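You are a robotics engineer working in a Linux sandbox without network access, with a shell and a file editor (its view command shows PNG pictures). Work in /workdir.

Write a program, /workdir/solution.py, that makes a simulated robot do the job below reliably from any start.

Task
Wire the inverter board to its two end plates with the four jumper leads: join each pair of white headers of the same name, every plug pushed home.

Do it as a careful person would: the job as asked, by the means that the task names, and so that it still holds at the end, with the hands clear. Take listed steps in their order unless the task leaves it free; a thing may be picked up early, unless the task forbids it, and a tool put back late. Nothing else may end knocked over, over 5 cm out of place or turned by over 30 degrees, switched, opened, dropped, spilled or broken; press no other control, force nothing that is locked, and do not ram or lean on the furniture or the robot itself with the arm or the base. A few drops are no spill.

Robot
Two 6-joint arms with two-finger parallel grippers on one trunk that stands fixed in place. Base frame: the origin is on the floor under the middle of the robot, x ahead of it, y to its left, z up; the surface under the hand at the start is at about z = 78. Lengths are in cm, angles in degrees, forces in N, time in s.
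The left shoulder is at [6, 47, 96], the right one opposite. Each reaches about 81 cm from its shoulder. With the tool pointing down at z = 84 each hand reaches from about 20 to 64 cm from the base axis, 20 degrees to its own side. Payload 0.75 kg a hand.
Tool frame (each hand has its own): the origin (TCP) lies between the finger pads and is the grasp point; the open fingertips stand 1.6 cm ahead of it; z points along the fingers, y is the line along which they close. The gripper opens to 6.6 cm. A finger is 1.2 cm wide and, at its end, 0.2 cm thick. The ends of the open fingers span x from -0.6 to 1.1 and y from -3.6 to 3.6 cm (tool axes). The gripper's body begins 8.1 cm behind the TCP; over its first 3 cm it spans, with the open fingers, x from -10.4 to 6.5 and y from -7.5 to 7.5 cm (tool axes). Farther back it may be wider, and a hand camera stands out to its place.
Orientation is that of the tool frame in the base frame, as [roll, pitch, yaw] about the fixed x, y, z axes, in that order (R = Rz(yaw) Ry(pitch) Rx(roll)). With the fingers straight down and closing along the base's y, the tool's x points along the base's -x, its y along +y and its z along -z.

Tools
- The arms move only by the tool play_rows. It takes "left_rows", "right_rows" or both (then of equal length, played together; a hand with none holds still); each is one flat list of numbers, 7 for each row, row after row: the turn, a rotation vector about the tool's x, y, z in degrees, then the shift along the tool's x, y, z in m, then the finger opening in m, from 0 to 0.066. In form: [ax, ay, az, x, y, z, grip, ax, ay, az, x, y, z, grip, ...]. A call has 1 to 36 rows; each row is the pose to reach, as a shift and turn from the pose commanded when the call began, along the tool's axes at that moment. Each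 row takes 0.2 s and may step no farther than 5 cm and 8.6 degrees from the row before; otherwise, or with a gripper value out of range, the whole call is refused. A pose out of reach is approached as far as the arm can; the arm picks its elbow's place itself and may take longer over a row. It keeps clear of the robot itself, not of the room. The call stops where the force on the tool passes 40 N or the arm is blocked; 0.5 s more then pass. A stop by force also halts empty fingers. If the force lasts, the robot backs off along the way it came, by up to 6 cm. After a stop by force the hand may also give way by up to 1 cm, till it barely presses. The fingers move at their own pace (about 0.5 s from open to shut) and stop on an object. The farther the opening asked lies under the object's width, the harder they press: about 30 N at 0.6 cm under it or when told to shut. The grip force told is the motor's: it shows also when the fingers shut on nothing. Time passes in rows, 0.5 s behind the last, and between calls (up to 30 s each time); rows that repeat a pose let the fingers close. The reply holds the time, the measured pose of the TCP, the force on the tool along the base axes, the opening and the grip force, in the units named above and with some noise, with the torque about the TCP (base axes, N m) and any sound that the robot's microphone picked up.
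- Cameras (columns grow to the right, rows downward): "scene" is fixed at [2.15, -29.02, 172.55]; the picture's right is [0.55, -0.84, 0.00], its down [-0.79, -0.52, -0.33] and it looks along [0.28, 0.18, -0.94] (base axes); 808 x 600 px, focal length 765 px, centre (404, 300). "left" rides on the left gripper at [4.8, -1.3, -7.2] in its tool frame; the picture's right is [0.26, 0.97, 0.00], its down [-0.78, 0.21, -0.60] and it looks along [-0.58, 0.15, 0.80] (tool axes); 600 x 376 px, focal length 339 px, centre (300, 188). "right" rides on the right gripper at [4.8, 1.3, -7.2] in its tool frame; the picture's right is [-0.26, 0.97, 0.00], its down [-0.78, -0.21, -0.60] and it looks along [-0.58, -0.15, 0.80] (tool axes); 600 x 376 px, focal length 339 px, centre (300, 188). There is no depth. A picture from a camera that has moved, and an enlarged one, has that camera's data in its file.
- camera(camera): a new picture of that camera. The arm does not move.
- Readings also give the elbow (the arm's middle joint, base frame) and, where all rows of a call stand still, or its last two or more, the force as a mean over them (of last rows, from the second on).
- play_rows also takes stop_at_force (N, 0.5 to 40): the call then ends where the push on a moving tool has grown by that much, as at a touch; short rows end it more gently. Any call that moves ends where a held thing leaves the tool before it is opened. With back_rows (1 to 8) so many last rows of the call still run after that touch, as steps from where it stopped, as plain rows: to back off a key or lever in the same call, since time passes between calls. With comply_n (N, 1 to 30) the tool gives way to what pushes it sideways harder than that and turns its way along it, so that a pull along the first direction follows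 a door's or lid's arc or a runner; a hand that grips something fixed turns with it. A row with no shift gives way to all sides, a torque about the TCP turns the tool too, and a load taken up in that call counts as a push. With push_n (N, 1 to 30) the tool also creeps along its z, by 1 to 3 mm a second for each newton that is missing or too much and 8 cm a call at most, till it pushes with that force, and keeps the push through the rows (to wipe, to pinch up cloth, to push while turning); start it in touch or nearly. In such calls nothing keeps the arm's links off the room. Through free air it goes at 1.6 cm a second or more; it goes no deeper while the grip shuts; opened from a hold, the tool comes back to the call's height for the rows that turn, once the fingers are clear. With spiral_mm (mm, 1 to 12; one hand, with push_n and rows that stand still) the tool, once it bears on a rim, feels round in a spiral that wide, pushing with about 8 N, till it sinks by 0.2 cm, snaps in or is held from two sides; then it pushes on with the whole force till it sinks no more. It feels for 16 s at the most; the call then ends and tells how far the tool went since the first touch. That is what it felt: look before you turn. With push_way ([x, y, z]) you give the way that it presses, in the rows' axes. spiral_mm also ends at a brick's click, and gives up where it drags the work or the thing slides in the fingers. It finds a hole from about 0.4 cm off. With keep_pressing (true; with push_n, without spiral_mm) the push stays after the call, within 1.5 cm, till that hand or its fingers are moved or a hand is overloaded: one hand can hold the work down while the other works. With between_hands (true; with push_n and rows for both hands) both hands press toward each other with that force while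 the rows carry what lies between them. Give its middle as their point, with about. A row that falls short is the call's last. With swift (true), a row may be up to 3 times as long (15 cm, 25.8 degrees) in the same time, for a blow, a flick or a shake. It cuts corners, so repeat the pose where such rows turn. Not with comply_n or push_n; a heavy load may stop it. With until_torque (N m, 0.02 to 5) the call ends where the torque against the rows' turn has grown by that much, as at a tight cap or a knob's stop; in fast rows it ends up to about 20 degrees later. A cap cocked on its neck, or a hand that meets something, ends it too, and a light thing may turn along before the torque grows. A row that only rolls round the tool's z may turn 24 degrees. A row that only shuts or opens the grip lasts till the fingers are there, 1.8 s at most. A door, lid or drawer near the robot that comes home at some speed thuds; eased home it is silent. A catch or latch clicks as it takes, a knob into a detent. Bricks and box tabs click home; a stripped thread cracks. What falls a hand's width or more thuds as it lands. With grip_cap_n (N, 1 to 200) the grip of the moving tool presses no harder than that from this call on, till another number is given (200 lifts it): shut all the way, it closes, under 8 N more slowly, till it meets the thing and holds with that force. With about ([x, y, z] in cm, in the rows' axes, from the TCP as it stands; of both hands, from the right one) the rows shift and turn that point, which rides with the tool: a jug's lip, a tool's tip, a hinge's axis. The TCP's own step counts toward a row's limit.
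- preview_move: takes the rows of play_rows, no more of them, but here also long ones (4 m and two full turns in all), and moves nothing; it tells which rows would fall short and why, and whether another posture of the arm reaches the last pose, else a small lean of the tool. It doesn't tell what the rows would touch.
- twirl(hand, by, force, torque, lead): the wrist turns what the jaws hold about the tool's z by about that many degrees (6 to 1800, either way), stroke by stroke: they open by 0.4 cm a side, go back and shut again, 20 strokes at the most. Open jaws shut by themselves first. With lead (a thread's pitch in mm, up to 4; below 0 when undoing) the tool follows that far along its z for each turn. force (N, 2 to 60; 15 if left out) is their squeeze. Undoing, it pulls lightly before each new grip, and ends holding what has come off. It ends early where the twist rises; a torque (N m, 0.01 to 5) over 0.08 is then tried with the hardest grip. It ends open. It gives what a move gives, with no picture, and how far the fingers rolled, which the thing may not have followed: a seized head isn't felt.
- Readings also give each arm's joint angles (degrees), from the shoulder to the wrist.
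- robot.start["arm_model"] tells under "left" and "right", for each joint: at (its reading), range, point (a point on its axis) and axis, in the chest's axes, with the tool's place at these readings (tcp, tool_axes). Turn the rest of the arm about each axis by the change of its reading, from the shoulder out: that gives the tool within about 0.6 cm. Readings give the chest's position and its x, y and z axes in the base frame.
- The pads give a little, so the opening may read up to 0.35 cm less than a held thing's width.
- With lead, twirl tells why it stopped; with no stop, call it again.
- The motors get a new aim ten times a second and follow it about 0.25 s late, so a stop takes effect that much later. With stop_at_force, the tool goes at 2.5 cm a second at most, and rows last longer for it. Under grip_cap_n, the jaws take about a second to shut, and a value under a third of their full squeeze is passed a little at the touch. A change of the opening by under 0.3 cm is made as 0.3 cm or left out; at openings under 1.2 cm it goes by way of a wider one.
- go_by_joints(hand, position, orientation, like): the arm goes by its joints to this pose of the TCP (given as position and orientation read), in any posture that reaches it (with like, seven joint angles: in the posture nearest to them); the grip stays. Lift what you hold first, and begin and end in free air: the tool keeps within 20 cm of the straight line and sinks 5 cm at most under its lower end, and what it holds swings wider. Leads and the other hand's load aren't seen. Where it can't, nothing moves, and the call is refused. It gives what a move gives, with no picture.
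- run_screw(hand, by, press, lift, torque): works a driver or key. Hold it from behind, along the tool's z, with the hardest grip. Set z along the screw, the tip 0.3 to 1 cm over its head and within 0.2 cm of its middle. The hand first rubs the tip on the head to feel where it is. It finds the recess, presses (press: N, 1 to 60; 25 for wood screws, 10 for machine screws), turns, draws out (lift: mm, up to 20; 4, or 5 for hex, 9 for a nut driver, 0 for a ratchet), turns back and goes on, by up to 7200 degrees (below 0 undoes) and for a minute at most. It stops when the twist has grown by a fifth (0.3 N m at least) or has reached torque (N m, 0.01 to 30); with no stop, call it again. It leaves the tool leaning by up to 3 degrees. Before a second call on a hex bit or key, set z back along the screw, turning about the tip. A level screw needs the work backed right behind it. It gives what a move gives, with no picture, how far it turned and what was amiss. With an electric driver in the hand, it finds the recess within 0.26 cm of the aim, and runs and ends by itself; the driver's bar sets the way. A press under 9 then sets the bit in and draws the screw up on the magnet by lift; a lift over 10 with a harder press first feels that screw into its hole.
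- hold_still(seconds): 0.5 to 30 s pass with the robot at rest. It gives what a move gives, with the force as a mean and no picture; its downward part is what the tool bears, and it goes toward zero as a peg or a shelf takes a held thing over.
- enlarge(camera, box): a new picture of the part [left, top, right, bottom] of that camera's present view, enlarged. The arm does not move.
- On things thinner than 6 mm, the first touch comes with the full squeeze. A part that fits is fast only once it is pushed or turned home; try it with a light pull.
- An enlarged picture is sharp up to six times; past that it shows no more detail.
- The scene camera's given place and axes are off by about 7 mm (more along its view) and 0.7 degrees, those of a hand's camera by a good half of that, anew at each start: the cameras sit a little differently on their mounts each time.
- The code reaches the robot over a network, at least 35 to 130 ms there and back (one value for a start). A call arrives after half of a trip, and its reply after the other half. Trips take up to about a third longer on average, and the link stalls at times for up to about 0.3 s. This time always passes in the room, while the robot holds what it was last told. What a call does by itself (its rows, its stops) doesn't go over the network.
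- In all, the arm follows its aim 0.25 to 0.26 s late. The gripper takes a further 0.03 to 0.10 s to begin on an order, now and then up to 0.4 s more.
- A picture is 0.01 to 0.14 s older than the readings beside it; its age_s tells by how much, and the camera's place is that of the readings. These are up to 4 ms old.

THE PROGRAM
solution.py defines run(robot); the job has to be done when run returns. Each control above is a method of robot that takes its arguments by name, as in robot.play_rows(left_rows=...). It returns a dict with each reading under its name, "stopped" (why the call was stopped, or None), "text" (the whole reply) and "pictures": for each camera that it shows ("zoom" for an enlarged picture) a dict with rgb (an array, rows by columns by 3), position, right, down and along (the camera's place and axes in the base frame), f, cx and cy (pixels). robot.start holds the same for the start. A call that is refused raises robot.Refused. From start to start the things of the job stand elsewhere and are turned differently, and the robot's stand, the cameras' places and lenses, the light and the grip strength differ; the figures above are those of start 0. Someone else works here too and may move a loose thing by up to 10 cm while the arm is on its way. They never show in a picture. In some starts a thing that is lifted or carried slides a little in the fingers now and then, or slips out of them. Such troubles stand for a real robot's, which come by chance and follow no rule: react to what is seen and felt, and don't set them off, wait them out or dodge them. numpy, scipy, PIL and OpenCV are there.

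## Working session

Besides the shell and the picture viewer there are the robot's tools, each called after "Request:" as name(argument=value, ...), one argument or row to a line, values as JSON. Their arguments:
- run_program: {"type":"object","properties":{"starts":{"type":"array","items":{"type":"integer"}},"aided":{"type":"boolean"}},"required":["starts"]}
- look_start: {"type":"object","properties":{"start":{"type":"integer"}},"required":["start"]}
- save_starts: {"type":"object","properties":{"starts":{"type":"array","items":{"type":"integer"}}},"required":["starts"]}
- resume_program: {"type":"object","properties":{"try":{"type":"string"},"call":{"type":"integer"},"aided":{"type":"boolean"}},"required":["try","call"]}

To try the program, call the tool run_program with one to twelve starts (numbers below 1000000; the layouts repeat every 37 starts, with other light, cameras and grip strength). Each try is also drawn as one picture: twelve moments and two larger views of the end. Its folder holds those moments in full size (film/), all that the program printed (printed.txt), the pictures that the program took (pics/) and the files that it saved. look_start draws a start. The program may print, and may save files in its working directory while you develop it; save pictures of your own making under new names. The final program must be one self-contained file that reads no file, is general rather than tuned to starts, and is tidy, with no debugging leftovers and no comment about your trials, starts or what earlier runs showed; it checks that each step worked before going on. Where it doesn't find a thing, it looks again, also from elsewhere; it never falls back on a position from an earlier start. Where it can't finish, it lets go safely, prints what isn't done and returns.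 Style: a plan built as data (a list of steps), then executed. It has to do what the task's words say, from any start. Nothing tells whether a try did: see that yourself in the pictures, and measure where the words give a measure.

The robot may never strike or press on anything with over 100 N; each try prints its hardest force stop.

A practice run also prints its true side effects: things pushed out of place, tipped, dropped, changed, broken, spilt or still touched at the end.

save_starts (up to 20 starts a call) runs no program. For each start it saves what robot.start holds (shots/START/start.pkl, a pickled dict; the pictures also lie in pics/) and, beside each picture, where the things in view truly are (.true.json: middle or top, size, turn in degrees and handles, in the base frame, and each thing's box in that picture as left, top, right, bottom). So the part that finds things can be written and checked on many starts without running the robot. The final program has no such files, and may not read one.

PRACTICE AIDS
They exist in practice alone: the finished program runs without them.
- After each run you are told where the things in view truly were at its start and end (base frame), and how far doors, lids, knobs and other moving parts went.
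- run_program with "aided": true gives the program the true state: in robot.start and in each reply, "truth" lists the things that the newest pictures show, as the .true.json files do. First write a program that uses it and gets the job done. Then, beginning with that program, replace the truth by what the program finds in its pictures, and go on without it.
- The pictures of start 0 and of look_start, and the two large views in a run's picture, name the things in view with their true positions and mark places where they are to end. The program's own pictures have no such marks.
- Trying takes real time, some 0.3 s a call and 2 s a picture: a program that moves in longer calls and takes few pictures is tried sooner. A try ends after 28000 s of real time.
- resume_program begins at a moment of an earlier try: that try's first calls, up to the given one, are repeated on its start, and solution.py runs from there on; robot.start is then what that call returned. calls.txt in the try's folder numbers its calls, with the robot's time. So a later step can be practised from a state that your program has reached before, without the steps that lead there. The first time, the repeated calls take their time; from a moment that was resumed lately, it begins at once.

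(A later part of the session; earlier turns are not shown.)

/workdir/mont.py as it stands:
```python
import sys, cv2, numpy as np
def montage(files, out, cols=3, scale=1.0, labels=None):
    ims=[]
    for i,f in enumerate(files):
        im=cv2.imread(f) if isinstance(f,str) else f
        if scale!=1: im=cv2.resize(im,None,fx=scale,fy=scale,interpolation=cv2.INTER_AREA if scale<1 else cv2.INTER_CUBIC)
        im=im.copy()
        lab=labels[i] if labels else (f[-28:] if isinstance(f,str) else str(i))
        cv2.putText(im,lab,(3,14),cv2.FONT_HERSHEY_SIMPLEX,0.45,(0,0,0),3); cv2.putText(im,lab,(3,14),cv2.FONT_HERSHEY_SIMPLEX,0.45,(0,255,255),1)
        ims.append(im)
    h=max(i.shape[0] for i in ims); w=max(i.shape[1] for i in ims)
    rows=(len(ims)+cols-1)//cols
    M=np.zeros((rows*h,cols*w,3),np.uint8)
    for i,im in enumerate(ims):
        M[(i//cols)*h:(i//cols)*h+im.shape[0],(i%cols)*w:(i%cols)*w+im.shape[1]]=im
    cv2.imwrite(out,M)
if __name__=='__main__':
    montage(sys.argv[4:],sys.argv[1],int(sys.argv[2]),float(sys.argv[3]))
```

```bash
cd /workdir && cat src/72_take.py src/74_plug.py
```

```text
    # ---- taking a plug

    def plan_grasp(self, plug, opening, slot=None):
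        """The best way to take a plug, so that it can go into a slot if one is given: cost, lean and easing."""
        hand, (fast, wires), to_jig = self.hand, self.obstacles(), inverse(self.jig)
        fingertips = np.vstack([finger_corners(opening, side, 1.0) for side in (1, -1)])
        flat, options = lies_flat(plug), []
        leans = (15, 0, -18, 30) if slot is None else (42, 44, 38, 33, 26) if flat else (48, 41, 55, 62, 70)
        for lean in leans:
            spare_there = room_there = 99
            if slot is not None:
                spare_there = self.spare(slot, lean)
                room_there = hand.room(to_jig @ self.header(slot) @ SEATED @ grasp(lean), FIXTURES)
            for easing in (0,) if flat else (0, 8, 16, 24):
                T = eased(plug, easing) @ grasp(lean)
                spare = min(hand.reach(T), hand.reach(T @ shift(-4.5 * Z)))
                room = min(hand.room(to_jig @ T, fast), room_there)
                low = 0 if flat else place(T, fingertips)[:, 2].min() - lowest(plug) - 0.35
                cost = (abs(lean - leans[0]) / 25 + (easing / 16) ** 2 + (min(low, 0) / 0.2) ** 2
                        + 2 * max(0, 1.6 - room) ** 2 + 0.5 * max(0, 1 - hand.room(to_jig @ T, wires)) ** 2
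                        + (max(0, 22 - spare) / 12) ** 2 + (max(0, 15 - spare_there) / 12) ** 2)
                options.append((cost if min(spare, spare_there) > 2 and room > 0 else np.inf, lean, easing))
        return min(options)

    def see_plug(self, plug, shape, reach, neighbours=()):
        """Find a plug again near where it was; other plugs near it help to tell it from them."""
        hand, wide = self.hand, reach > 1
        view = hand.look(plug[:3, 3], 1.5 if wide else 4.0)
        ray, starts = unit(plug[:3, 3] - view.eye), [plug]
        if wide:
            group = shape + [part for n, T in enumerate(neighbours) for part in moved(WIRED_PLUG, inverse(plug) @ T, n)]
            starts = [nudge(plug, np.r_[ray * depth, ray * np.radians(roll)]) for depth in (-1.3, 0, 1.3) for roll in (-8, 0, 8)]
            starts, reach = seek(view, group, starts, reach, 2), 0.4
        starts = [nudge(T, np.r_[ray * depth, ray * np.radians(roll)]) for T in starts
                  for depth in (-0.5, 0, 0.5) for roll in (-6, 0, 6)]
        fits = [fit([view], shape, T, (1, 8), (0.15, 0.1, 0.06, 0.03, 0.02)) for T in seek(view, shape, starts, reach, 3)]
        best = max(fits, key=lambda f: f.merit)
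        DBG('plug', view, shape, best, inverse(plug) @ best.pose)
        if best.score > 0.6 and (best.support('stripe', 1.0) > 0.5 or min(best.support('body'), best.support('nose')) > 0.8):
            return best.pose
        if wide:
            raise Trouble('the plug is not where it was seen')
        return self.see_plug(plug, shape, 2.0)

    def see_held(self):
        """Measure how the plug sits in the fingers."""
        hand = self.hand
        self.feel_held()
        view = hand.look(place(hand.pose @ self.held, -0.1 * Z), 4.0)
        plug = view.tool @ self.held
        for pitches in ((0,), (-45, -30, -15, 0, 15, 30, 45)):
            starts = [plug @ turn_about(PIVOT, Y, pitch) for pitch in pitches]
            fits = [fit([view], PLUG, T, (0.3, (5, 10, 5)), (0.12, 0.08, 0.05, 0.03, 0.02), axes=plug[:3, :3])
                    for T in seek(view, PLUG, starts, 0.8, 3)]
            best = max(fits, key=lambda f: f.merit)
            DBG('held', view, PLUG, best, inverse(plug) @ best.pose)
            if best.score > 0.55 and best.support('stripe') > 0.6:
                self.held = inverse(view.tool) @ best.pose
                return
        raise Trouble('the plug in the fingers cannot be made out')

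    def feel_held(self):
        if self.hand.width < 0.55:
            self.held = None
            raise Trouble('the plug is not in the fingers')

    def take(self, plug, opening, slot=None, shape=WIRED_PLUG, neighbours=()):
        """Grip a plug; gives the pose that it was seen in last."""
        hand = self.hand

        def planned():
            cost, lean, easing = self.plan_grasp(plug, opening, slot)
            DBG('grasp', cost, lean, easing)
            if cost == np.inf:
                raise Trouble('the plug is out of reach')
            return lean, easing

        def tool(back):
            depth = 0.33 - 0.5 * abs(np.sin(np.radians(lean))) if lies_flat(plug) else 0.12
            return eased(plug, easing) @ grasp(lean, depth) @ inverse(hand.fingers) @ shift(-back * Z)

        lean, easing = planned()
        self.travel(tool(4.5) @ shift(1.2 * X), 3.0)
        if np.allclose(hand.fingers, np.eye(4)):
            hand.find_fingers()
        plug = self.see_plug(plug, shape, 3.2, neighbours)
        lean, easing = planned()
        for _ in range(4):
            hand.go(tool(2.2), grip=opening, pace=1.0)
            plug, before = self.see_plug(plug, shape, 0.7), plug
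            if gap(plug, before)[0] < 0.35:
                break
        hand.land(tool(0), tool(2.2))
        for tries in range(4):
            plug = self.see_plug(plug, shape, 0.5)
            miss = offset(hand.pose, tool(0))[:3]
            excess = np.abs(miss @ plug[:3, :3]) / [0.17, 0.35, 0.2]
            DBG('landed', -miss @ plug[:3, :3])
            if excess.max() < (1 if tries < 3 else 2):
                break
            if tries == 3 or excess[1] > 2:
                raise Trouble('the fingers do not get round the plug')
            hand.go(shift(0.5 * tries * miss) @ tool(0), pace=0.2)
        self.held, self.origin = inverse(hand.pose) @ eased(plug, easing), (hand.pose, plug)
        hand.set_grip(0.0)
        DBG('grip', hand.width, hand.reply[hand.side + '_grasp_force'])
        self.feel_held()
        return plug

    def carry(self, T, via=(), pace=1.0):
        """Move with the plug in the fingers."""
        self.hand.go(T, via, pace=pace)
        self.feel_held()

    def let_go(self):
        hand = self.hand
        hand.relax()
        hand.set_grip(max(2.0, min(hand.width, 3.0)))
        self.held = None
        hand.retreat(2.5)

    def put_back(self):
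        """Put the held plug down where it was taken; a loose lead is drawn out straight on the way."""
        hand = self.hand
        try:
            if self.held is not None and self.origin is not None and hand.width > 0.55:
                tool, plug = self.origin
                tool = shift((max(lowest(plug) - lowest(tool @ self.held), 0) + 0.1) * Z) @ tool
                here, there = place(hand.pose, hand.TIP), place(tool, hand.TIP)
                via = [here + 2 * Z, [min(here[0], self.jig[0, 3] - 5), here[1], here[2] + 3], there + 3 * Z]
                hand.relax()
                if lies_flat(plug):
                    self.carry(shift(9 * (Z - plug[:3, 2])) @ tool, [*via[:2], via[1] + 8 * Z], pace=2.0)
                    via = [there + 1.5 * Z - 2 * plug[:3, 2]]
                self.carry(tool, via, pace=1.5)
                self.let_go()
        finally:
            self.held = None

    # ---- plugging in

    def held_lean(self):
        return np.degrees(np.arctan2(self.held[2, 2], -self.held[2, 0]))

    def cocked(self, tip, upright=False):
        """The tool pose that has the nose's tip there, with its far outer corner the lowest, or else upright.

        Where the plug has turned in the fingers, the tool follows it no farther than its least lean.
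        """
        sign = self.hand.sign
        tip = np.multiply(tip, [1, sign, 1])
        short = self.least_lean - self.held_lean()
        if upright:
            tilt = frame(SEATED[:3, :3]) @ turn_about(PIVOT - NOSE_TIP, Y, max(short, 0))
        else:
            tilt = turn(Y, max(9, short)) @ turn(X, -6 * sign) @ frame(SEATED[:3, :3])
        return self.target @ shift(tip) @ tilt @ shift(-NOSE_TIP) @ inverse(self.held)

    def find_least_lean(self):
        """The flattest that the tool may lie with the plug in the header."""
        for lean in range(20, 70, 2):
            T = self.target @ SEATED @ grasp(lean)
            if self.hand.reach(T) > 6 and self.hand.room(inverse(self.jig) @ T, FIXTURES) > 0.9:
                return lean
        raise Trouble('the header is out of reach')

    def see_header(self, slot, back, wide):
        """Measure the header's pose from so far back along the line of sight; tells whether it was found."""
        hand, shape = self.hand, jig_shape(SLOTS[slot], self.plugged)
        near = self.cocked([0, 0, 0.4])
        self.carry(shift(back * unit((near @ hand.camera)[:3, 3] - place(self.target, -0.5 * Z))) @ near)
        if hand.unsure:
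            hand.renew_aim()
        if wide:
            self.see_held()
        views = [hand.look()] + ([] if wide else [hand.look(place(self.target, -0.5 * Z), 2.5)])
        for view, corners in itertools.product(views, (PLUG_BODY, PLUG_NOSE)):
            view.hide(place(view.tool @ self.held, corners))
        ray = unit(self.target[:3, 3] - views[0].eye)
        spread = (-2, -1, 0, 1, 2) if wide else (0,)
        starts = [nudge(self.target, np.r_[ray * 0.8 * i, ray * np.radians(2.5 * j)]) for i in spread for j in spread]
        best = max((fit(views[:1], shape, T, (1, 3), (0.2, 0.15, 0.1, 0.06, 0.03))
                    for T in seek(views[0], shape, starts, 2.8 if wide else 0.8, 4)), key=lambda f: f.score)
        if not wide:
            best = fit(views, shape, best.pose, (0.5, 1), (0.05, 0.03, 0.02))
        DBG('header', views[-1], shape, best, inverse(self.target) @ best.pose, best.spread[:3])
        if best.score > 0.68:
            self.target = best.pose
        return best.score > 0.68

    def find_header(self, slot):
        """Find the header in a wide search, then measure it from nearer."""
        for back in 7, 9, 5:
            if self.see_header(slot, back, True) and self.see_header(slot, 5, False):
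                return
        raise Trouble('the header is not where it was seen')

    def see_mating(self, depth=0.03):
        """Measure the held plug and the header in one picture; gives the nose's tip in the header's frame."""
        hand = self.hand
        self.feel_held()
        view = hand.look((place(self.target, -0.9 * Z) + place(hand.pose @ self.held, -0.8 * Z)) / 2, 2.8)
        plug = view.tool @ self.held
        shape = [PLUG[0], PLUG[2], Part('nose', PLUG_NOSE, behind=['body'], keep=lambda p: place(
            inverse(self.target) @ plug, p)[:, 2] > 0.45)]
        for pitches in (0,), (-24, -12, 0, 12, 24):
            starts = seek(view, shape, [plug @ turn_about(PIVOT, Y, pitch) for pitch in pitches], 0.6, 2)
            held = max((fit([view], shape, T, (0.15, (3, 6, 3)), (0.1, 0.06, 0.04, 0.02), axes=plug[:3, :3])
                        for T in starts), key=lambda f: f.merit)
            if held.score > 0.7:
                break
        DBG('mating', view, shape, held, inverse(plug) @ held.pose)
        if held.support('stripe') < 0.5:
            raise Trouble('the plug in the fingers cannot be made out')
        self.held = inverse(view.tool) @ held.pose
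        for corners in PLUG_BODY, PLUG_NOSE:
            view.hide(place(held.pose, corners))
        header = self.fit_header(view, self.target, 0.4, (0.3, 0.3, depth), 0.2)
        if header.score < 0.85:
            wider = self.fit_header(view, self.target, 1.2, (1, 1, 0.2), 2)
            header = wider if wider.score > max(0.75, header.score + 0.05) else header
        if header.score > 0.5:
            self.target = header.pose
        DBG('tip', place(inverse(self.target) @ held.pose, NOSE_TIP), show(inverse(self.target) @ held.pose @ inverse(SEATED))[3:], header.score, round(self.held_lean()), hand.force)
        return place(inverse(self.target) @ held.pose, NOSE_TIP) * [1, hand.sign, 1]

    @staticmethod
    def fit_header(view, header, reach, *sigma):
        """One header, moved mostly across the line of sight."""
        shape = [Part('header', HEADER)]
        return fit([view], shape, seek(view, shape, [header], reach)[0], sigma, (0.08, 0.05, 0.03, 0.02),
                   prior=header, axes=axes_from(Y, header[:3, 3] - view.eye))

    def held_tilt(self):
        """Degrees by which the held plug's top leans away from the robot."""
        return -np.degrees(self.target[:3, 0] @ self.hand.pose[:3, :3] @ self.held[:3, 2])

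    def push(self, tip, force, upright=False, rows=4):
        """Bring the nose's tip toward a place, pushing with this force."""
        force = self.target[:3, :3] @ np.multiply(force, [1, self.hand.sign, 1])
        point = place(self.held, PIVOT if upright else NOSE_TIP)
        self.hand.bear(self.cocked(tip, upright), force, point, rows)

    def enter(self, bias):
        """Dip a corner of the nose into the mouth, slide it to the mouth's far wall and let it sink.

        bias is how far to aim off, learnt from the misses. Gives the place of the tip, or None.
        """
        start = np.array([-0.17, -0.04, 0.0])
        for height in 0.8, 0.6, 0.6, 0.6:
            self.carry(self.cocked(start + bias + height * Z), pace=0.8)
            miss = np.abs(self.see_mating() - start - bias)[:2].max()
            if miss < 0.2:
                break
        if miss > 0.55:
            raise Astray('the wire holds the plug back')
        self.push(start + bias, [0, 0, -1.0], rows=5)
        tip = self.see_mating()
        if tip[2] > 0.12:
            self.push(start + bias - 0.1 * Z, [0, 0, -2.0])
            tip = self.see_mating()
        lean = self.held_lean()
        for force in 0.8, 1.4, 2.0, 2.6:
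            if tip[2] < -0.15 and np.abs(tip[:2]).max() < 0.3:
                return tip
            if not (-0.5 < tip[0] < (0.12 if tip[2] < 0.05 else -0.06) and -0.3 < tip[1] < (0.25 if force < 1 else 0.1)):
                bias[:2] += 0.4 * (start - tip)[:2] * (force < 1)
                return None
            short = [tip[0] < 0.02 and tip[2] > -0.1 and self.held_lean() > lean - 2.5, tip[1] < -0.06]
            if any(short):
                self.push([min(tip[0] + 0.15 * short[0], 0.03), 0, -0.1], [force * short[0], (force + 0.7) * short[1], -0.7], rows=3)
            self.push([min(tip[0] + 0.1 * short[0], 0), 0, -0.3], [0, 0, -2.0], rows=2)
            tip = self.see_mating()
            if not any(short):
                break
        return tip if tip[2] < 0.03 and abs(tip[1]) < 0.08 and abs(tip[0]) < 0.25 else None

    def right_plug(self, tip):
        """Stand the plug up in the mouth; tells whether it is in. A pull turns it back between the fingers."""
        for pull in 0, 2, 3.5:
            self.push([np.clip(tip[0], -0.15, 0.05), 0, -0.4], [-pull, 0, -2.5], True, 6)
            tip = self.see_mating()
            if tip[2] > -0.05 or self.held_tilt() < 5:
                break
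        if tip[2] > -0.17 or np.abs(tip[:2]).max() > 0.3:
            return False
        ray = place(inverse(self.target), (self.hand.pose @ self.hand.camera)[:3, 3])
        self.target = self.target @ shift(ray * tip[0] / ray[0])
        return True

    def push_in(self):
        """Push the plug in, with the tool's slope kept and the plug drawn upright; tells whether it snapped home."""
        hand, snapped = self.hand, False
        self.least_lean = max(self.least_lean, self.held_lean() - 2)
        for force in PUSHES:
            with contextlib.suppress(Stopped):
                self.push([0, 0, -0.9], [-np.clip(0.5 * self.held_tilt(), -0.3, 3), 0, -force], True, 3)
            pressed_on, snapped = snapped, snapped or hand.heard('snap')
            depth = -self.see_mating(0.005)[2]
            over_rim = place(inverse(self.target) @ hand.pose @ hand.fingers, [0.75, 0, 1.6])[2]
            DBG('pushed', force, snapped, over_rim)
            if pressed_on or hand.unsure or over_rim < 0.05 or depth > 0.83 and (snapped or force > 15):
                break
        return snapped and depth > 0.6

    def see_seat(self, header, reach):
        """How far the plug in a header stands over its seat, or None where there is none; and the header's pose."""
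        hand, reaches = self.hand, (0.1, 0.06, 0.04, 0.02)
        distance = gap(hand.pose @ hand.camera, header)[0]
        view = hand.look(header[:3, 3], float(np.clip(0.3 * distance / max(reach, 1), 1.5, 6)))
        tie = dict(sigma=((0.5, 0.5, 0.05 * reach), 0.7), axes=axes_from(Y, header[:3, 3] - view.eye))
        starts = [seek(view, socketed(height), [header @ shift(height * Z) @ SEATED], reach)[0] for height in (0, 0.3, 0.6)]
        plug = max((fit([view], [PLUG[0], PLUG[2]], T, reaches=reaches, **tie) for T in starts), key=lambda f: f.merit)
        face = np.array([[(0.43, y, z) for z in np.linspace(-0.7, -0.15, 5)] for y in (0, -0.34, 0.34)])
        shades = lookup(view.channels[GREEN], view.pixels(place(plug.pose, face))).mean(1)
        view.hide(place(plug.pose, PLUG_BODY))
        starts = [plug.pose @ inverse(SEATED) @ shift(-height * Z) for height in np.arange(0, 0.9, 0.15)]
        socket = max((fit([view], [Part('header', HEADER)], T, reaches=reaches, **tie) for T in starts), key=lambda f: f.merit)
        eye, stripe = place(inverse(socket.pose), [view.eye, place(plug.pose, STRIPE.mean(0))])
        seated = place(SEATED, STRIPE.mean(0))
        height = (eye + (stripe - eye) * (seated - eye)[0] / (stripe - eye)[0] - seated)[2]
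        DBG('seat', view, [Part('header', HEADER)], socket, inverse(header) @ socket.pose, height, plug.score, list(shades))
        if min(plug.score, socket.score) > 0.45 and shades[0] < 0.92 * shades[1:].min() and -0.2 < height < 0.9:
            return height, socket.pose
        return None, header

    def grip_in_header(self, slot, height):
        """Take hold of the plug that stands so high in the header last seen."""
        plug = self.take(self.target @ shift(height * Z) @ SEATED, 2.0, slot, socketed(height))
        self.target = plug @ inverse(SEATED) @ shift(-height * Z)
        self.jig = levelled(self.target) @ shift(-SLOTS[slot] * Y)
        self.origin = None

    def plug_in(self, slot):
        """Put the held plug, which is near the header, into it and see that it is home."""
        hand, bias = self.hand, np.zeros(3)
        self.target = self.header(slot)
        self.least_lean = self.find_least_lean()
        self.find_header(slot)
        for attempt in range(1, 11):
            tip = self.enter(bias)
            if tip is not None and self.right_plug(tip):
                break
            hand.relax()
            self.carry(shift(0.9 * Z) @ hand.pose, pace=0.4)
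            if attempt % 3 == 0:
                self.find_header(slot)
        else:
            raise Trouble('the plug does not enter the header')
        self.plugged[slot], self.origin = False, None
        self.plugged[slot] = self.push_in()
        self.let_go()
        self.jig = levelled(self.target) @ shift(-SLOTS[slot] * Y)
        self.seat(slot)

    def seat(self, slot):
        """With the hand before the header: see that its plug is home, and push it again if it is not."""
        for pushes_left in 2, 1, 0:
            for reach in 0.6, 1.5, 3.0:
                height, self.target = self.see_seat(self.target, reach)
                self.hand.retreat(2.0)
                if height is not None:
                    break
            if height is None or height < HOME or not pushes_left:
                break
            self.plugged[slot] = False
            self.grip_in_header(slot, height)
            self.least_lean = self.find_least_lean()
            self.see_mating()
            self.plugged[slot] = self.push_in()
            self.let_go()
        if height is None and not self.plugged[slot]:
            del self.plugged[slot]
            raise Trouble('the plug has not stayed in the header')
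        self.plugged[slot] = height is None or height < HOME

    def revisit(self, slot):
        """Go to a header whose plug may not be home, and see to it."""
        self.target = self.header(slot)
        self.travel(self.target @ SEATED @ grasp(46) @ shift(-5 * Z), 2.0)
        self.target = self.see_seat(self.target, 3.0)[1]
        self.seat(slot)

    def inspect(self):
        """Look along this side's headers; gives the slots whose plugs are not seen to be home."""
        for veer, slant in FACINGS:
            jig = self.face_headers(veer, slant)[1]
            if jig is not None:
                heights = {slot: self.see_seat(jig @ shift(SLOTS[slot] * Y), 0.6)[0] for slot in self.slots if slot in self.plugged}
                return [slot for slot, height in heights.items() if height is None or height > HOME]
        raise Trouble('the headers are not where they were seen')

    def pull_out(self, slot):
        """Take a plug out of its header again."""
        hand = self.hand
        self.target = self.header(slot)
        self.grip_in_header(slot, 0.0)
        tool, flat = hand.pose, self.header(slot) @ frame(axes_from(Z, hand.sign * Y), [-8, 6 * hand.sign, 0.5 - RIM])
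        with contextlib.suppress(Stopped):
            for force in *PUSHES, 32:
                hand.bear(shift(0.6 * Z) @ tool, force * Z, place(self.held, PIVOT), 3)
                DBG('pulled', force, offset(tool, hand.pose)[:3], hand.width)
                if hand.heard('pop') or hand.pose[2, 3] - tool[2, 3] > 1.5:
                    break
        if not hand.heard('pop') and (hand.width < 0.55 or hand.pose[2, 3] - tool[2, 3] < 1.5):
            self.let_go()
            raise Trouble('the plug does not come out')
        del self.plugged[slot]
        self.origin = flat @ grasp(40) @ inverse(hand.fingers), flat
        self.carry(shift(3 * Z) @ tool)
        self.see_held()
```

```bash
cd /workdir && cat src/76_ends.py src/80_plan.py src/90_dev.py; cat ends.py tr.sh
```

```text
    # ---- the two ends of a lead

    def see_leads(self, *standpoint):
        """The loose leads, in the jig's frame."""
        self.stand_by(*standpoint)
        area = place(self.jig, list(itertools.product(range(-16, 3, 2), range(-38, 39, 2), [-RIM])))
        view = self.hand.scan(area, 3)
        found = fit_jig(view, self.jig, self.slots, 3.0, self.plugged)
        DBG('jig', view, jig_shape(0, self.plugged), found, found.pose)
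        jig = found.pose if len(found.slots) >= 5 else self.search_jig(view)
        if jig is None:
            raise Trouble('the jig was not found')
        return find_leads(view, jig)

    def grasp_cost(self, plug, opening, slot=None):
        """The cost of taking a plug (jig's frame), were it a little farther off than it was seen."""
        plug = self.jig @ plug
        return self.plan_grasp(shift(1.2 * unit(plug[:3, 3] - self.hand.chain.points[0]) * [1, 1, 0]) @ plug, opening, slot)[0]

    def better_place(self, plug, others, slot):
        """The best place to drag a lead to by this plug, for taking it from there: cost and pose."""
        options = [(np.inf, None)]
        for veer, far in itertools.product((-24, -12, 0, 12, 24), (2, 6, 10, 14, 18)):
            T = turn_about(place(plug, -WIRE * Z), Z, veer) @ plug @ shift(far * Z)
            if -13.5 < T[0, 3] < -4.5 and abs(T[1, 3]) < 30:
                crowded = max(0, 2.4 - np.linalg.norm(others - T[:2, 3], axis=1).min())
                options.append((self.grasp_cost(T, 2.2, slot) + 0.04 * far + abs(veer) / 40 + 3 * crowded, T))
        return min(options, key=lambda option: option[0])

    def choose_plug(self, leads, pair, count):
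        """The best plug to begin with, if it can be of the count leads that lie farthest to this side.

        Gives its lead, its pose, the opening that fits round it, its slot, and where it has to be dragged first,
        if at all. A lead's outer plug goes to the end plate, its inner one to the board.
        """
        sign, options = self.hand.sign, []
        for rank, lead in enumerate(sorted(leads, key=lambda lead: -sign * lead.wire[:, 1].mean())):
            others = np.vstack([other.course for other in leads if other is not lead] + [[[99, 99]]])
            apart = np.linalg.norm(lead.course[:, None] - others, axis=2).min(1)
            for plug in lead.plugs:
                inner = int(plug[1, 2] * sign < 0)
                free = np.linalg.norm(others - place(plug, -0.6 * Z)[:2], axis=1).min()
                opening = float(np.clip(2 * free - 1.0, 1.6, 2.2))
                crossing = np.linalg.norm(lead.course[apart < 0.35] - plug[:2, 3], axis=1).min(initial=30)
                cost = (10 * bool(lead.under) + 4 * max(0, 1.7 - free) + 8 / (crossing + 3) + 4 * inner
                        - 0.03 * plug[0, 3] + 30 * (plug[2, 0] < 0.7) + 25 * (rank >= count))
                direct = self.grasp_cost(plug, opening, pair[inner])
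                options.append((cost + direct, lead, plug, opening, pair[inner], None))
                if direct > 1.5 and rank < count:
                    there, T = self.better_place(plug, others, pair[inner])
                    cost += 0.7 + there + self.grasp_cost(plug, opening)
                    options.append((cost, lead, plug, opening, pair[inner], T))
        DBG('options', [(round(float(o[0]), 2), o[2][:2, 3], o[5] is not None) for o in options if o[0] < 25])
        cost, *choice = min(options, key=lambda option: option[0], default=[np.inf])
        if cost == np.inf:
            raise Trouble('no loose lead was found within reach')
        return choice

    def drag(self, plug, T):
        """Draw the lead that is held by this plug along the bench, till the plug is at T; both in the jig's frame."""
        hand = self.hand
        tool = self.jig @ T @ inverse(self.jig @ plug) @ hand.pose
        self.carry(shift(1.5 * Z) @ hand.pose)
        self.carry(shift(1.5 * Z) @ tool, pace=1.5)
        self.carry(shift(0.4 * Z) @ tool)
        self.let_go()

    def stand_lead(self, slot, other, height):
        """Hold the lead up before its header, leaning toward the other one, and lower it till its far plug stands."""
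        hand, header, toward = self.hand, self.header(slot), np.sign(SLOTS[other] - SLOTS[slot])

        def over(height, lean):
            return header @ shift([-7, 0, height]) @ turn(X, -lean * toward) @ SEATED @ inverse(self.held)

        lean = next((lean for lean in (25, 18, 12) if hand.reach(over(13, lean)) > 3), 6)
        height = next((h for h in range(height, 13, -2) if hand.reach(over(h, lean)) > 3), 13)
        tip = place(hand.pose, hand.TIP)
        out = np.array([min(tip[0], header[0, 3] - 9), tip[1], tip[2] + 1])
        self.carry(over(height, lean), [out, [out[0], out[1], header[2, 3] + height]], pace=2.0)
        if height > 13:
            hand.wait(1.0)
            self.carry(over(13, lean))
        hand.renew_aim()
        hand.wait(1.0)
        self.carry(over(6, 0.6 * lean))
        DBG('truth')

    def first_end(self, pair, count, standpoint, patient):
        """Take a loose lead, stand its far plug in front of the jig and put its near plug into a header of the pair."""
        for _ in range(4):
            leads = self.see_leads(*standpoint)
            lead, plug, opening, slot, better = self.choose_plug(leads, pair, count)
            if lead.under and patient:
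                raise Covered('a lead of the other side lies on top')
            neighbours = [self.jig @ T for each in leads for T in each.plugs if 0.5 < gap(T, plug)[0] < 8]
            self.take(self.jig @ plug, opening, slot if better is None else None, WIRED_PLUG, neighbours)
            if better is None:
                break
            self.drag(plug, better)
        else:
            raise Trouble('the lead does not come within reach')
        self.see_held()
        self.carry(shift(2 * Z) @ self.hand.pose)
        self.stand_lead(slot, sum(pair) - slot, 13)
        self.plug_in(slot)

    def stand_again(self, slot, other):
        """Draw a lead's first plug, so that its far plug can be stood anew, and put it in again."""
        self.pull_out(slot)
        self.carry(shift(12 * Z) @ self.hand.pose, pace=1.5)
        self.stand_lead(slot, other, 21)
        self.plug_in(slot)

    def find_free_end(self, slot, first):
        """The pose of the plug at the other end of the wire that rises from header first toward this slot."""
        hand, toward = self.hand, np.sign(SLOTS[slot] - SLOTS[first])
        expected = np.array([-3.8, SLOTS[first] + 13.3 * toward, 1 - RIM])
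        for veer, slant, distance in ((20, 50, 19), (0, 40, 24), (45, 45, 24), (-15, 58, 24), (60, 30, 28)):
            vantage = hand.vantage(place(self.jig, expected), place(turn(Z, veer * toward), X), slant, distance)
            if hand.reach(vantage) < 3:
                continue
            self.travel(vantage, OPEN)
            view = hand.look()
            seen = fit_jig(view, self.jig, side_slots(SLOTS[first]), 3.0, self.plugged)
            DBG('jig', view, jig_shape(0, self.plugged), seen, seen.pose, seen.slots)
            jig = seen.pose if len(seen.slots) >= 3 and seen.score > 0.5 else self.jig
            for full in self.plugged:
                view.hide(place(jig @ shift(SLOTS[full] * Y) @ SEATED, np.vstack([PLUG_BODY, PLUG_NOSE])))
            middle, spots = place(jig, expected), []
            for T in seek(view, WIRED_PLUG, [frame(axes, middle) for axes in standing_attitudes(view, middle, toward)], 6, 150, 0.8):
                if len(spots) < 3 and all(np.linalg.norm(T[:3, 3] - spot) > 1.2 for spot in spots):
                    spots.append(T[:3, 3])
            for spot in spots:
                near = hand.look(spot, 3.5)
                found = find_standing(near, spot, toward, middle[2] - 1)
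                if found is None:
                    continue
                plug = inverse(jig) @ found.pose
                DBG('ends', near, [found], plug[:3, 3])
                if found.score > 0.68 and found.support('stripe') > 0.6 and plug[2, 2] < -0.2 and plug[0, 3] < -0.8:
                    return self.jig @ plug
        raise Astray("the lead's free plug was not found before the jig")

    def second_end(self, slot, first):
        """Put the free plug of the lead that is in header first into this one."""
        plug = self.find_free_end(slot, first)
        if self.plan_grasp(plug, 2.1, slot)[0] == np.inf:
            raise Astray("the lead's free plug is out of reach")
        self.jig = shift(offset(plug, self.take(plug, 2.1, slot))[:3]) @ self.jig
        self.see_held()
        self.carry(shift(3 * Z) @ self.hand.pose)
        self.plug_in(slot)


# ---------------------------------------------------------------- the job

SIDES = 'left', 'right'
ROUNDS = 2      # runs through the plan
TRIES = 3       # at one step in each round
STANDPOINTS = (-11.5, 36), (-14, 27), (-9, 42), (-7, 20)        # for the look at the leads, in the jig's frame

# Each step: what is done, on which side, and for which of that side's two leads.
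PLAN = [('survey', 'left'), ('survey', 'right'),
        ('first_end', 'left', 0), ('second_end', 'left', 0), ('first_end', 'left', 1), ('second_end', 'left', 1),
        ('first_end', 'right', 0), ('second_end', 'right', 0), ('first_end', 'right', 1), ('second_end', 'right', 1),
        ('inspect', 'right'), ('inspect', 'left')]


class Job:
    """The steps of the plan. Each does only what is still missing, with one hand while the other keeps clear."""

    def __init__(self, robot):
        self.pairs, self.plugged = {}, {}
        self.stations = {side: Station(Hand(robot, side), self.pairs, self.plugged) for side in SIDES}
        self.busy = list(self.stations.values())    # the hands that have not drawn back
        self.round = 0
        self.troubles = []                          # of the present step

    def turn_to(self, station):
        for other in self.busy:
            if other is not station:
                other.withdraw()
        self.busy = [station] if station else []
        return station

    def nearest(self, slot):
        """The hand to work at a header: that of its side, unless the other reaches it much better."""
        own, other = sorted(self.stations.values(), key=lambda station: slot not in station.slots)
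        spare = [-1 if station.jig is None else max(station.spare(slot, 33), station.spare(slot, 44)) for station in (own, other)]
        return other if spare[0] < min(12, spare[1] - 5) else own

    def survey(self, side):
        if side not in self.pairs:
            station = self.turn_to(self.stations[side])
            station.find_jig()
            station.read_labels()

    def first_end(self, side, number):
        begun = [any(slot in self.plugged for slot in pair) for pair in self.pairs[side]]
        if not begun[number]:
            standpoint = STANDPOINTS[(self.round + len(self.troubles)) % len(STANDPOINTS)]
            self.turn_to(self.stations[side]).first_end(self.pairs[side][number], begun.count(False), standpoint, self.round == 0)

    def second_end(self, side, number):
        self.first_end(side, number)
        first, slot = sorted(self.pairs[side][number], key=lambda slot: slot not in self.plugged)
        if slot not in self.plugged:
            if self.troubles and (isinstance(self.troubles[-1], Astray) or len(self.troubles) == 2):
                self.turn_to(self.nearest(first)).stand_again(first, slot)
            self.turn_to(self.nearest(slot)).second_end(slot, first)

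    def inspect(self, side):
        for slot in self.turn_to(self.stations[side]).inspect():
            self.turn_to(self.nearest(slot)).revisit(slot)

    def attempt(self, action, *what):
        """Do one step, beginning it afresh after a trouble; tells whether it is done."""
        self.troubles = []
        while len(self.troubles) < TRIES and not any(isinstance(trouble, Covered) for trouble in self.troubles):
            try:
                for station in self.busy * bool(self.troubles):
                    station.back_off()
                getattr(self, action)(*what)
                return True
            except Trouble as trouble:
                print(f'{action} {what}: {trouble}')
                DBG('TROUBLE', str(trouble))
                self.troubles.append(trouble)
        self.turn_to(None)
        return False

    def undone(self):
        unread = [f'the headers on the {side} were not told apart' for side in SIDES if side not in self.pairs]
        return unread + [f'header {slot + 1} from the left has no plug that is home'
                         for slot in range(len(SLOTS)) if not self.plugged.get(slot)]


def run(robot):
    job = Job(robot)
    STATIONS.extend(job.stations.values())
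    for job.round in range(ROUNDS):
        held_up = set()
        for action, side, *number in PLAN:
            if side not in held_up and not job.attempt(action, side, *number):
                held_up.add(side)
        if not job.undone():
            break
    job.turn_to(None)
    for text in job.undone():
        print('not done:', text)


# ================= dev only
import pickle, time, traceback
np.set_printoptions(precision=2, suppress=True, linewidth=200)
LOG = []
def note(tag, **kw): LOG.append((tag, kw))
STATIONS = []
def snapshot():
    import copy
    return copy.deepcopy([({k: v for k, v in s.__dict__.items() if k not in ('hand',)},
                           {k: v for k, v in s.hand.__dict__.items() if k not in ('robot', 'chain', 'reply')}) for s in STATIONS])
def restore(robot, run, call):
    """stations as they stood just before call+1 of that run"""
    log = pickle.load(open(f'/workdir/runs/{run}/log.pkl', 'rb'))
    state = next(r[1] for t, r in log if t == 'state' and r[0] == call)
    now = robot.start; robot.start = log[0][1]; LOG[0] = log[0]; robot.n = call
    job = Job(robot); job.pairs.update(state[0][0]['pairs']); job.plugged.update(state[0][0]['plugged'])
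    for s, (a, b) in zip(job.stations.values(), state):
        s.__dict__.update({k: v for k, v in a.items() if k not in ('pairs', 'plugged')}); s.hand.__dict__.update(b); s.hand.reply = now; STATIONS.append(s)
    return job
class Spy:
    def __init__(s, robot):
        s._r = robot; s.start = robot.start; s.Refused = robot.Refused; s.n = 0; s.tag = ''
        LOG.append(('start', dict(robot.start)))
    def __getattr__(s, name):
        f = getattr(s._r, name)
        def call(**kw):
            LOG.append(('state', (s.n, snapshot())))
            r = f(**kw); s.n += 1
            d = {k: v for k, v in r.items() if k != 'truth'}
            d['call'] = s.n; d['name'] = name; d['args'] = {k: v for k, v in kw.items()}
            if 'truth' in r: d['truth'] = [t for t in r['truth'] if 'jumper' in t['name']]
            if 'pictures' in d: d['pictures'] = {c: {**p, 'rgb': cv2.imencode('.jpg', np.asarray(p['rgb'], np.uint8)[:, :, ::-1], [cv2.IMWRITE_JPEG_QUALITY, 96])[1]} for c, p in d['pictures'].items()}
            LOG.append((s.tag or name, d))
            return r
        return call
import builtins
TRACE = []
def print(*a, **k):
    import io; b = io.StringIO(); builtins.print(*a, file=b, **k); TRACE.append(b.getvalue())
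    if ROBOT[0] is None or LOUD[0] or not b.getvalue().startswith('['): builtins.print(*a, **k)
LOUD = [False]
def dev(body):
    def run(robot):
        spy = Spy(robot); ROBOT[0] = spy
        try:
            body(spy)
        except Exception:
            print('at call', spy.n, ''.join(l for l in traceback.format_exc().splitlines(True) if '^^' not in l and '~~' not in l)[-500:])
        finally:
            open('trace.txt', 'w').write(''.join(TRACE))
            pickle.dump(LOG, open('log.pkl', 'wb'))
    return run
def tool(d, u, a):
    a = np.radians(a); z = -np.cos(a) * u + np.sin(a) * d; x = np.sin(a) * u + np.cos(a) * d
    return np.c_[x, np.cross(z, x), z]
def draw(view, items, name=None):
    im = view.rgb[:, :, ::-1].clip(0,255).astype(np.uint8).copy()
    im[view.hidden > 0] = im[view.hidden > 0] * 0.7 + np.array([60, 0, 0])
    for shape, T in items:
        o = Outline(view, shape, T); d = o.measure(2.5)
        for u, e in zip(o.pixels, d):
            cv2.circle(im, (int((u[0] - 0.5) * 8), int((u[1] - 0.5) * 8)), 6, (255, 0, 255) if abs(e) < 1.2 else (0, 255, 255), -1, cv2.LINE_AA, 3)
    if name:
        draw.n = getattr(draw, 'n', 0) + 1
        cv2.imwrite(f'dbg_{draw.n:03d}_{name}.png', im)
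    return im
def show(T): return np.r_[T[:3, 3], np.degrees(rotvec(T))]
def showstep(s): return np.r_[s[:3], np.degrees(s[3:6])]

def extra(r): return [l[:90] for l in r['text'].split('\n') if not l.startswith(('left','right','chest','clock'))]
def drawleads(v,J,leads,fits,k=16):
    g=Ground(v,J,(-20,4),(-38,38),0.3); im=lookup(v.rgb,g.pixels)[::-1,::-1,::-1].clip(0,255).astype(np.uint8).copy(); im[~g.seen[::-1,::-1]]//=3
    P=lambda p:(int((38-p[1])*k),int((4-p[0])*k))
    for n,l in enumerate(leads):
        col=[(255,255,0),(255,0,255),(0,255,255),(255,128,0),(0,255,0)][n%5]
        for p in l.wire[::3]: cv2.circle(im,P(p),1,col,-1)
        for T in l.plugs: cv2.arrowedLine(im,P(place(T,-Z)),P(place(T,Z*1.6)),col if T[2,0]>0.7 else (0,0,255),1,tipLength=0.2)
        cv2.putText(im,f'{n}:{l.merit:.2f} u{[leads.index(o) for o in l.under]}',P(l.wire[10+15*(n%4)]+[0.5,0]),0,0.5,col,1)
    for f in fits: cv2.putText(im,f'{f.score:.2f}',P(place(inverse(J),f.pose[:3,3])+[-1.6,1,0]),0,0.4,(255,255,255),1)
    return im
ROBOT=[None]
def DBG(tag,*a):
    r=ROBOT[0]
    if r is None: return
    n=r.n; pre=f'[{n}] {tag}'
    def save(im): cv2.imwrite(f'dbg_{n:03d}_{tag}.jpg',im,[cv2.IMWRITE_JPEG_QUALITY,88])
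    if tag=='truth':
        if 'truth' in r.start:
            t=r.camera(camera='scene')['truth']
            print(pre,[(x['centre'],x['yaw'],x['tilt']) for x in t if x['name']=='white jumper plug' and 4<x['tilt']<80])
    elif tag=='leads':
        save(drawleads(*a)); print(pre,len(a[3]),[(np.round(l.wire[38]),len(l.plugs),round(float(l.merit),2),len(l.under)) for l in a[2]])
    elif tag=='ends':
        save(draw(a[0],[(WIRED_PLUG,f.pose) for f in a[1]])); print(pre,[(f.pose[:3,3],f.pose[:3,2],f.pose[:3,0],round(float(f.score),2)) for f in a[1]],*a[2:])
    elif a and isinstance(a[0],View):
        view,shape,f,T=a[:4]; save(draw(view,[(shape,f.pose)]))
        if tag=='mating' and np.abs(show(T)/[.05,.05,.05,2,2,2]).max()<1 and f.score>0.8: return
        print(pre,f'{f.score:.2f}',show(T),*[np.round(x,2) for x in a[4:]])
    else: print(pre,*[np.round(x,2) if isinstance(x,(float,list)) and not (isinstance(x,list) and (not x or not np.isscalar(x[0]) or isinstance(x[0],str))) else x for x in a])
# digest of a run: troubles, seat heights, stops
import pickle,sys,glob,re
for d in sorted(glob.glob(f'/workdir/runs/{sys.argv[1]}_*')):
    tr=[l for l in open(d+'/trace.txt') if l.startswith('[')]
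    hs=[float(l.split(']')[2].split()[0]) for l in tr if '] seat' in l]
    ent=sum('] tip' in l for l in tr)
    print(d.split('/')[-1],'seats>0.08',[h for h in hs if h>0.08],'n',len(hs),'tips',ent,'grips',sum('] grip' in l for l in tr))
    for l in tr:
        if 'TROUBLE' in l: print('   ',l.strip()[:110])
    for t,r in pickle.load(open(d+'/log.pkl','rb')):
        if isinstance(r,dict) and r.get('stopped'):
            prev=[l for l in tr if int(l[1:l.index(']')])<=r['call']-1][-1]
            print('    stop',r['call'],r['stopped'][15:60],'| after',prev[:36].strip())
#!/bin/bash
# short digest of a trace
grep -v "mating\|\] jig\|\] face\|options\|truth\|\] plug 0.[89]\|\] header 0.[89]\|\] held 0.[89]\|fingers 0.9" runs/$1/trace.txt | cut -c1-${2:-120}
```

```bash
cd /workdir && python3 ends.py 038; ./tr.sh 038_start17 150 | sed -n 1,400p | awk -F'[][]' '$2>=170 && $2<=470' | grep -v "\] tip\|pushed" | head -90
```

```text
038_start12 seats>0.08 [] n 16 tips 61 grips 8
038_start15 seats>0.08 [] n 16 tips 52 grips 9
038_start16 seats>0.08 [] n 16 tips 48 grips 8
038_start17 seats>0.08 [] n 18 tips 89 grips 10
    [185] TROUBLE the fingertips were not found in the picture
    [194] TROUBLE the fingertips were not found in the picture
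    [308] TROUBLE the plug is not where it was seen
    [407] TROUBLE the lead's free plug was not found before the jig
038_start19 seats>0.08 [] n 16 tips 61 grips 8
038_start21 seats>0.08 [] n 16 tips 56 grips 8
038_start22 seats>0.08 [] n 16 tips 58 grips 8
038_start7 seats>0.08 [0.4, 0.37, 0.16, 0.11, 0.48, 0.47, 0.44, 0.39] n 23 tips 109 grips 12
    stop 74 5 (left hand): the force on the tool passed i | after [73] pushed 14 False 0.23
    stop 103 2 (left hand): the force on the tool passed i | after [102] pushed 19 False 0.5
    stop 183 4 (left hand): the force on the tool passed i | after [182] pushed 24 True 0.41
[174] seat 0.88 [ 0.03 -0.04  0.06  0.02  0.3   0.41] 0.02 0.93 [106.89 221.09 221.88]
[183] ends [(array([ 36.26, -10.58,  79.47]), array([-0.23, -0.63, -0.74]), array([-0.97,  0.08,  0.24]), 0.89)] [-3.22  0.64 -1.55]
[183] grasp 0.22 48 0
[185] fingers 0.70 [-0.04  0.05  0.38  0.1  -0.02 -0.53]
[185] TROUBLE the fingertips were not found in the picture
[192] ends [(array([ 36.27, -10.58,  79.48]), array([-0.23, -0.63, -0.74]), array([-0.97,  0.08,  0.24]), 0.88)] [-3.22  0.63 -1.56]
[192] grasp 0.23 48 0
[194] fingers 0.69 [-0.04  0.05  0.39  0.11 -0.   -0.51]
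[194] TROUBLE the fingertips were not found in the picture
[203] grasp 0.21 48 0
[205] grasp 0.39 48 0
[210] landed [-0.01 -0.02 -0.13]
[211] grip 0.95 32.9
[212] pulled 4 [0.01 0.03 0.04] 0.95
[213] pulled 9 [-0.02  0.05  0.14] 0.95
[214] pulled 14 [0.   0.03 0.2 ] 0.95
[215] pulled 19 [0.02 0.   0.27] 0.95
[216] pulled 24 [ 0.   -0.01  0.4 ] 0.95
[217] pulled 28 [ 0.09 -0.09  0.58] 0.95
[218] pulled 32 [ 1.12 -1.19  5.49] 0.95
[228] held 0.77 [ 0.   -0.01 -0.    0.49 -0.12  0.02]
[250] seat 0.95 [ 0.02 -0.03  0.08 -0.22  0.2  -0.09] 0.02 0.84 [112.62 226.49 223.05]
[255] ends [(array([ 34.33, -10.44,  79.37]), array([-0.44, -0.6 , -0.66]), array([-0.89,  0.24,  0.38]), 0.89)] [-5.13  1.05 -1.52]
[255] grasp 0.32 48 8
[257] fingers 0.83 [-0.04  0.05  0.39  0.13 -0.13 -0.53]
[258] grasp 0.54 41 8
[263] landed [ 0.   -0.02 -0.32]
[265] landed [-0.2  -0.06  0.02]
[267] landed [-0.11 -0.03  0.1 ]
[268] grip 0.95 33.1
[269] held 0.72 [-0.03 -0.12 -0.07 -0.12  0.22  4.78]
[297] seat 0.95 [ 0.03  0.13  0.05 -0.1  -0.22 -0.2 ] 0.01 0.82 [ 97.71 205.93 196.07]
[306] leads 6 [(array([ -7., -15.]), 2, 0.72, 0), (array([ -8., -22.]), 2, 0.71, 0)]
[306] grasp 0.0 42 0
[308] plug 0.59 [ 0.33  3.72  0.34 -0.08  0.75 -2.27]
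[308] TROUBLE the plug is not where it was seen
[321] leads 3 [(array([ -7., -15.]), 2, 0.64, 0)]
[321] grasp 0.24 38 0
[323] grasp 0.0 42 0
[330] landed [ 0.07 -0.26  0.09]
[331] grip 0.95 32.9
[381] seat 0.94 [ 0.03  0.09  0.03 -0.11  1.66 -0.13] 0.03 0.83 [113.25 224.76 221.92]
[385] ends [(array([ 43.83, -11.89,  80.21]), array([-0.72,  0.59, -0.36]), array([-0.67, -0.49,  0.55]), 0.47)] [ 5.67 -2.14 -1.39]
[386] ends [(array([ 40.27, -14.08,  79.15]), array([-0.02, -0.07, -1.  ]), array([-0.97,  0.23,  0.  ]), 0.34)] [ 1.72 -3.73 -2.11]
[387] ends [(array([ 39.36, -18.37,  80.26]), array([-0.42, -0.03, -0.91]), array([-0.64, -0.7 ,  0.32]), 0.3)] [ 0.31 -7.91 -1.1 ]
[390] ends [(array([ 43.18, -13.03,  81.37]), array([ 0.02,  0.81, -0.58]), array([-0.9 ,  0.27,  0.34]), 0.88)] [ 3.74 -2.76 -0.39]
[391] ends [(array([ 39.39, -14.8 ,  80.65]), array([-0.4 ,  0.04, -0.92]), array([-0.72, -0.63,  0.28]), 0.33)] [-0.32 -3.96 -0.7 ]
[392] ends [(array([ 41.56, -18.76,  80.22]), array([ 0.14,  0.06, -0.99]), array([-0.94, -0.3 , -0.15]), 0.36)] [ 1.2  -8.16 -1.53]
[395] ends [(array([ 40.08, -19.  ,  79.54]), array([ 0.19,  0.71, -0.68]), array([-0.72,  0.57,  0.4 ]), 0.43)] [ 0.86 -7.51 -1.48]
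[396] ends [(array([ 38.86, -15.4 ,  79.83]), array([ 0.25,  0.69, -0.68]), array([-0.69,  0.62,  0.37]), 0.37)] [ 0.17 -3.82 -0.85]
[397] ends [(array([ 41.92, -13.91,  80.83]), array([ 0.04,  0.8 , -0.6 ]), array([-0.89,  0.3 ,  0.33]), 0.85)] [ 3.48 -2.81 -0.06]
[400] ends [(array([ 58.39, -14.85,  80.67]), array([-0.72,  0.68, -0.12]), array([-0.68, -0.73,  0.  ]), 0.3)] [18.37 -7.62 -2.44]
[401] ends [(array([ 37.78, -13.53,  79.78]), array([ 0.22,  0.93, -0.31]), array([-0.97,  0.23,  0.01]), 0.33)] [-1.86 -3.51 -1.59]
[402] ends [(array([ 41.11, -13.95,  80.04]), array([ 0.23,  0.09, -0.97]), array([-0.93, -0.29, -0.24]), 0.43)] [ 1.39 -4.38 -1.62]
[405] ends [(array([ 40.95, -20.03,  78.11]), array([-0.11,  0.5 , -0.86]), array([-0.88, -0.45, -0.16]), 0.35)] [ 1.04 -7.3  -2.52]
[406] ends [(array([ 40.45, -15.79,  77.87]), array([-0.15,  0.78, -0.61]), array([-0.69,  0.37,  0.63]), 0.28)] [ 1.05 -3.02 -2.46]
[407] ends [(array([ 38.4 , -20.25,  77.82]), array([-0.01,  0.94, -0.34]), array([-0.52,  0.29,  0.81]), 0.44)] [-1.53 -7.2  -2.66]
[407] TROUBLE the lead's free plug was not found before the jig
[407] grasp 0.0 48 0
[409] grasp 0.0 48 0
[416] landed [-0.18 -0.05 -0.13]
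[418] plug 0.77 [ 0.07  0.07 -0.   -0.08  0.55  0.43]
[418] landed [-0.14 -0.25  0.06]
[419] grip 0.95 32.7
[420] pulled 4 [-0.01 -0.01  0.07] 0.95
[421] pulled 9 [-0.04  0.01  0.11] 0.95
[422] pulled 14 [-0.04  0.01  0.48] 0.95
[423] pulled 19 [0.71 0.32 1.98] 0.95
[425] held 0.75 [-0.28 -0.27  0.1  -0.36  1.35 -1.42]
[433] held 0.68 [ 0.04  0.   -0.01  0.11  0.16  0.22]
```

```bash
cd /workdir/runs/038_start17 && ls | grep -E "dbg_(18|19|25|30|32|38|39|40)" | tr '\n' ' '; cd /workdir; python3 mont.py tmp/m.jpg 2 1.0 runs/038_start17/dbg_185_fingers.jpg runs/038_start17/dbg_308_plug.jpg runs/038_start17/dbg_390_ends.jpg runs/038_start17/dbg_384_jig.jpg; python3 mont.py tmp/m2.jpg 1 1.0 runs/038_start17/dbg_306_leads.jpg runs/038_start17/dbg_321_leads.jpg
```

```text
dbg_182_jig.jpg dbg_183_ends.jpg dbg_185_fingers.jpg dbg_191_jig.jpg dbg_192_ends.jpg dbg_194_fingers.jpg dbg_250_seat.jpg dbg_254_jig.jpg dbg_255_ends.jpg dbg_257_fingers.jpg dbg_258_plug.jpg dbg_306_jig.jpg dbg_306_leads.jpg dbg_308_plug.jpg dbg_321_jig.jpg dbg_321_leads.jpg dbg_323_plug.jpg dbg_325_plug.jpg dbg_327_plug.jpg dbg_381_seat.jpg dbg_384_jig.jpg dbg_385_ends.jpg dbg_386_ends.jpg dbg_387_ends.jpg dbg_389_jig.jpg dbg_390_ends.jpg dbg_391_ends.jpg dbg_392_ends.jpg dbg_394_jig.jpg dbg_395_ends.jpg dbg_396_ends.jpg dbg_397_ends.jpg dbg_399_jig.jpg dbg_400_ends.jpg dbg_401_ends.jpg dbg_402_ends.jpg dbg_404_jig.jpg dbg_405_ends.jpg dbg_406_ends.jpg dbg_407_ends.jpg dbg_409_plug.jpg 
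```

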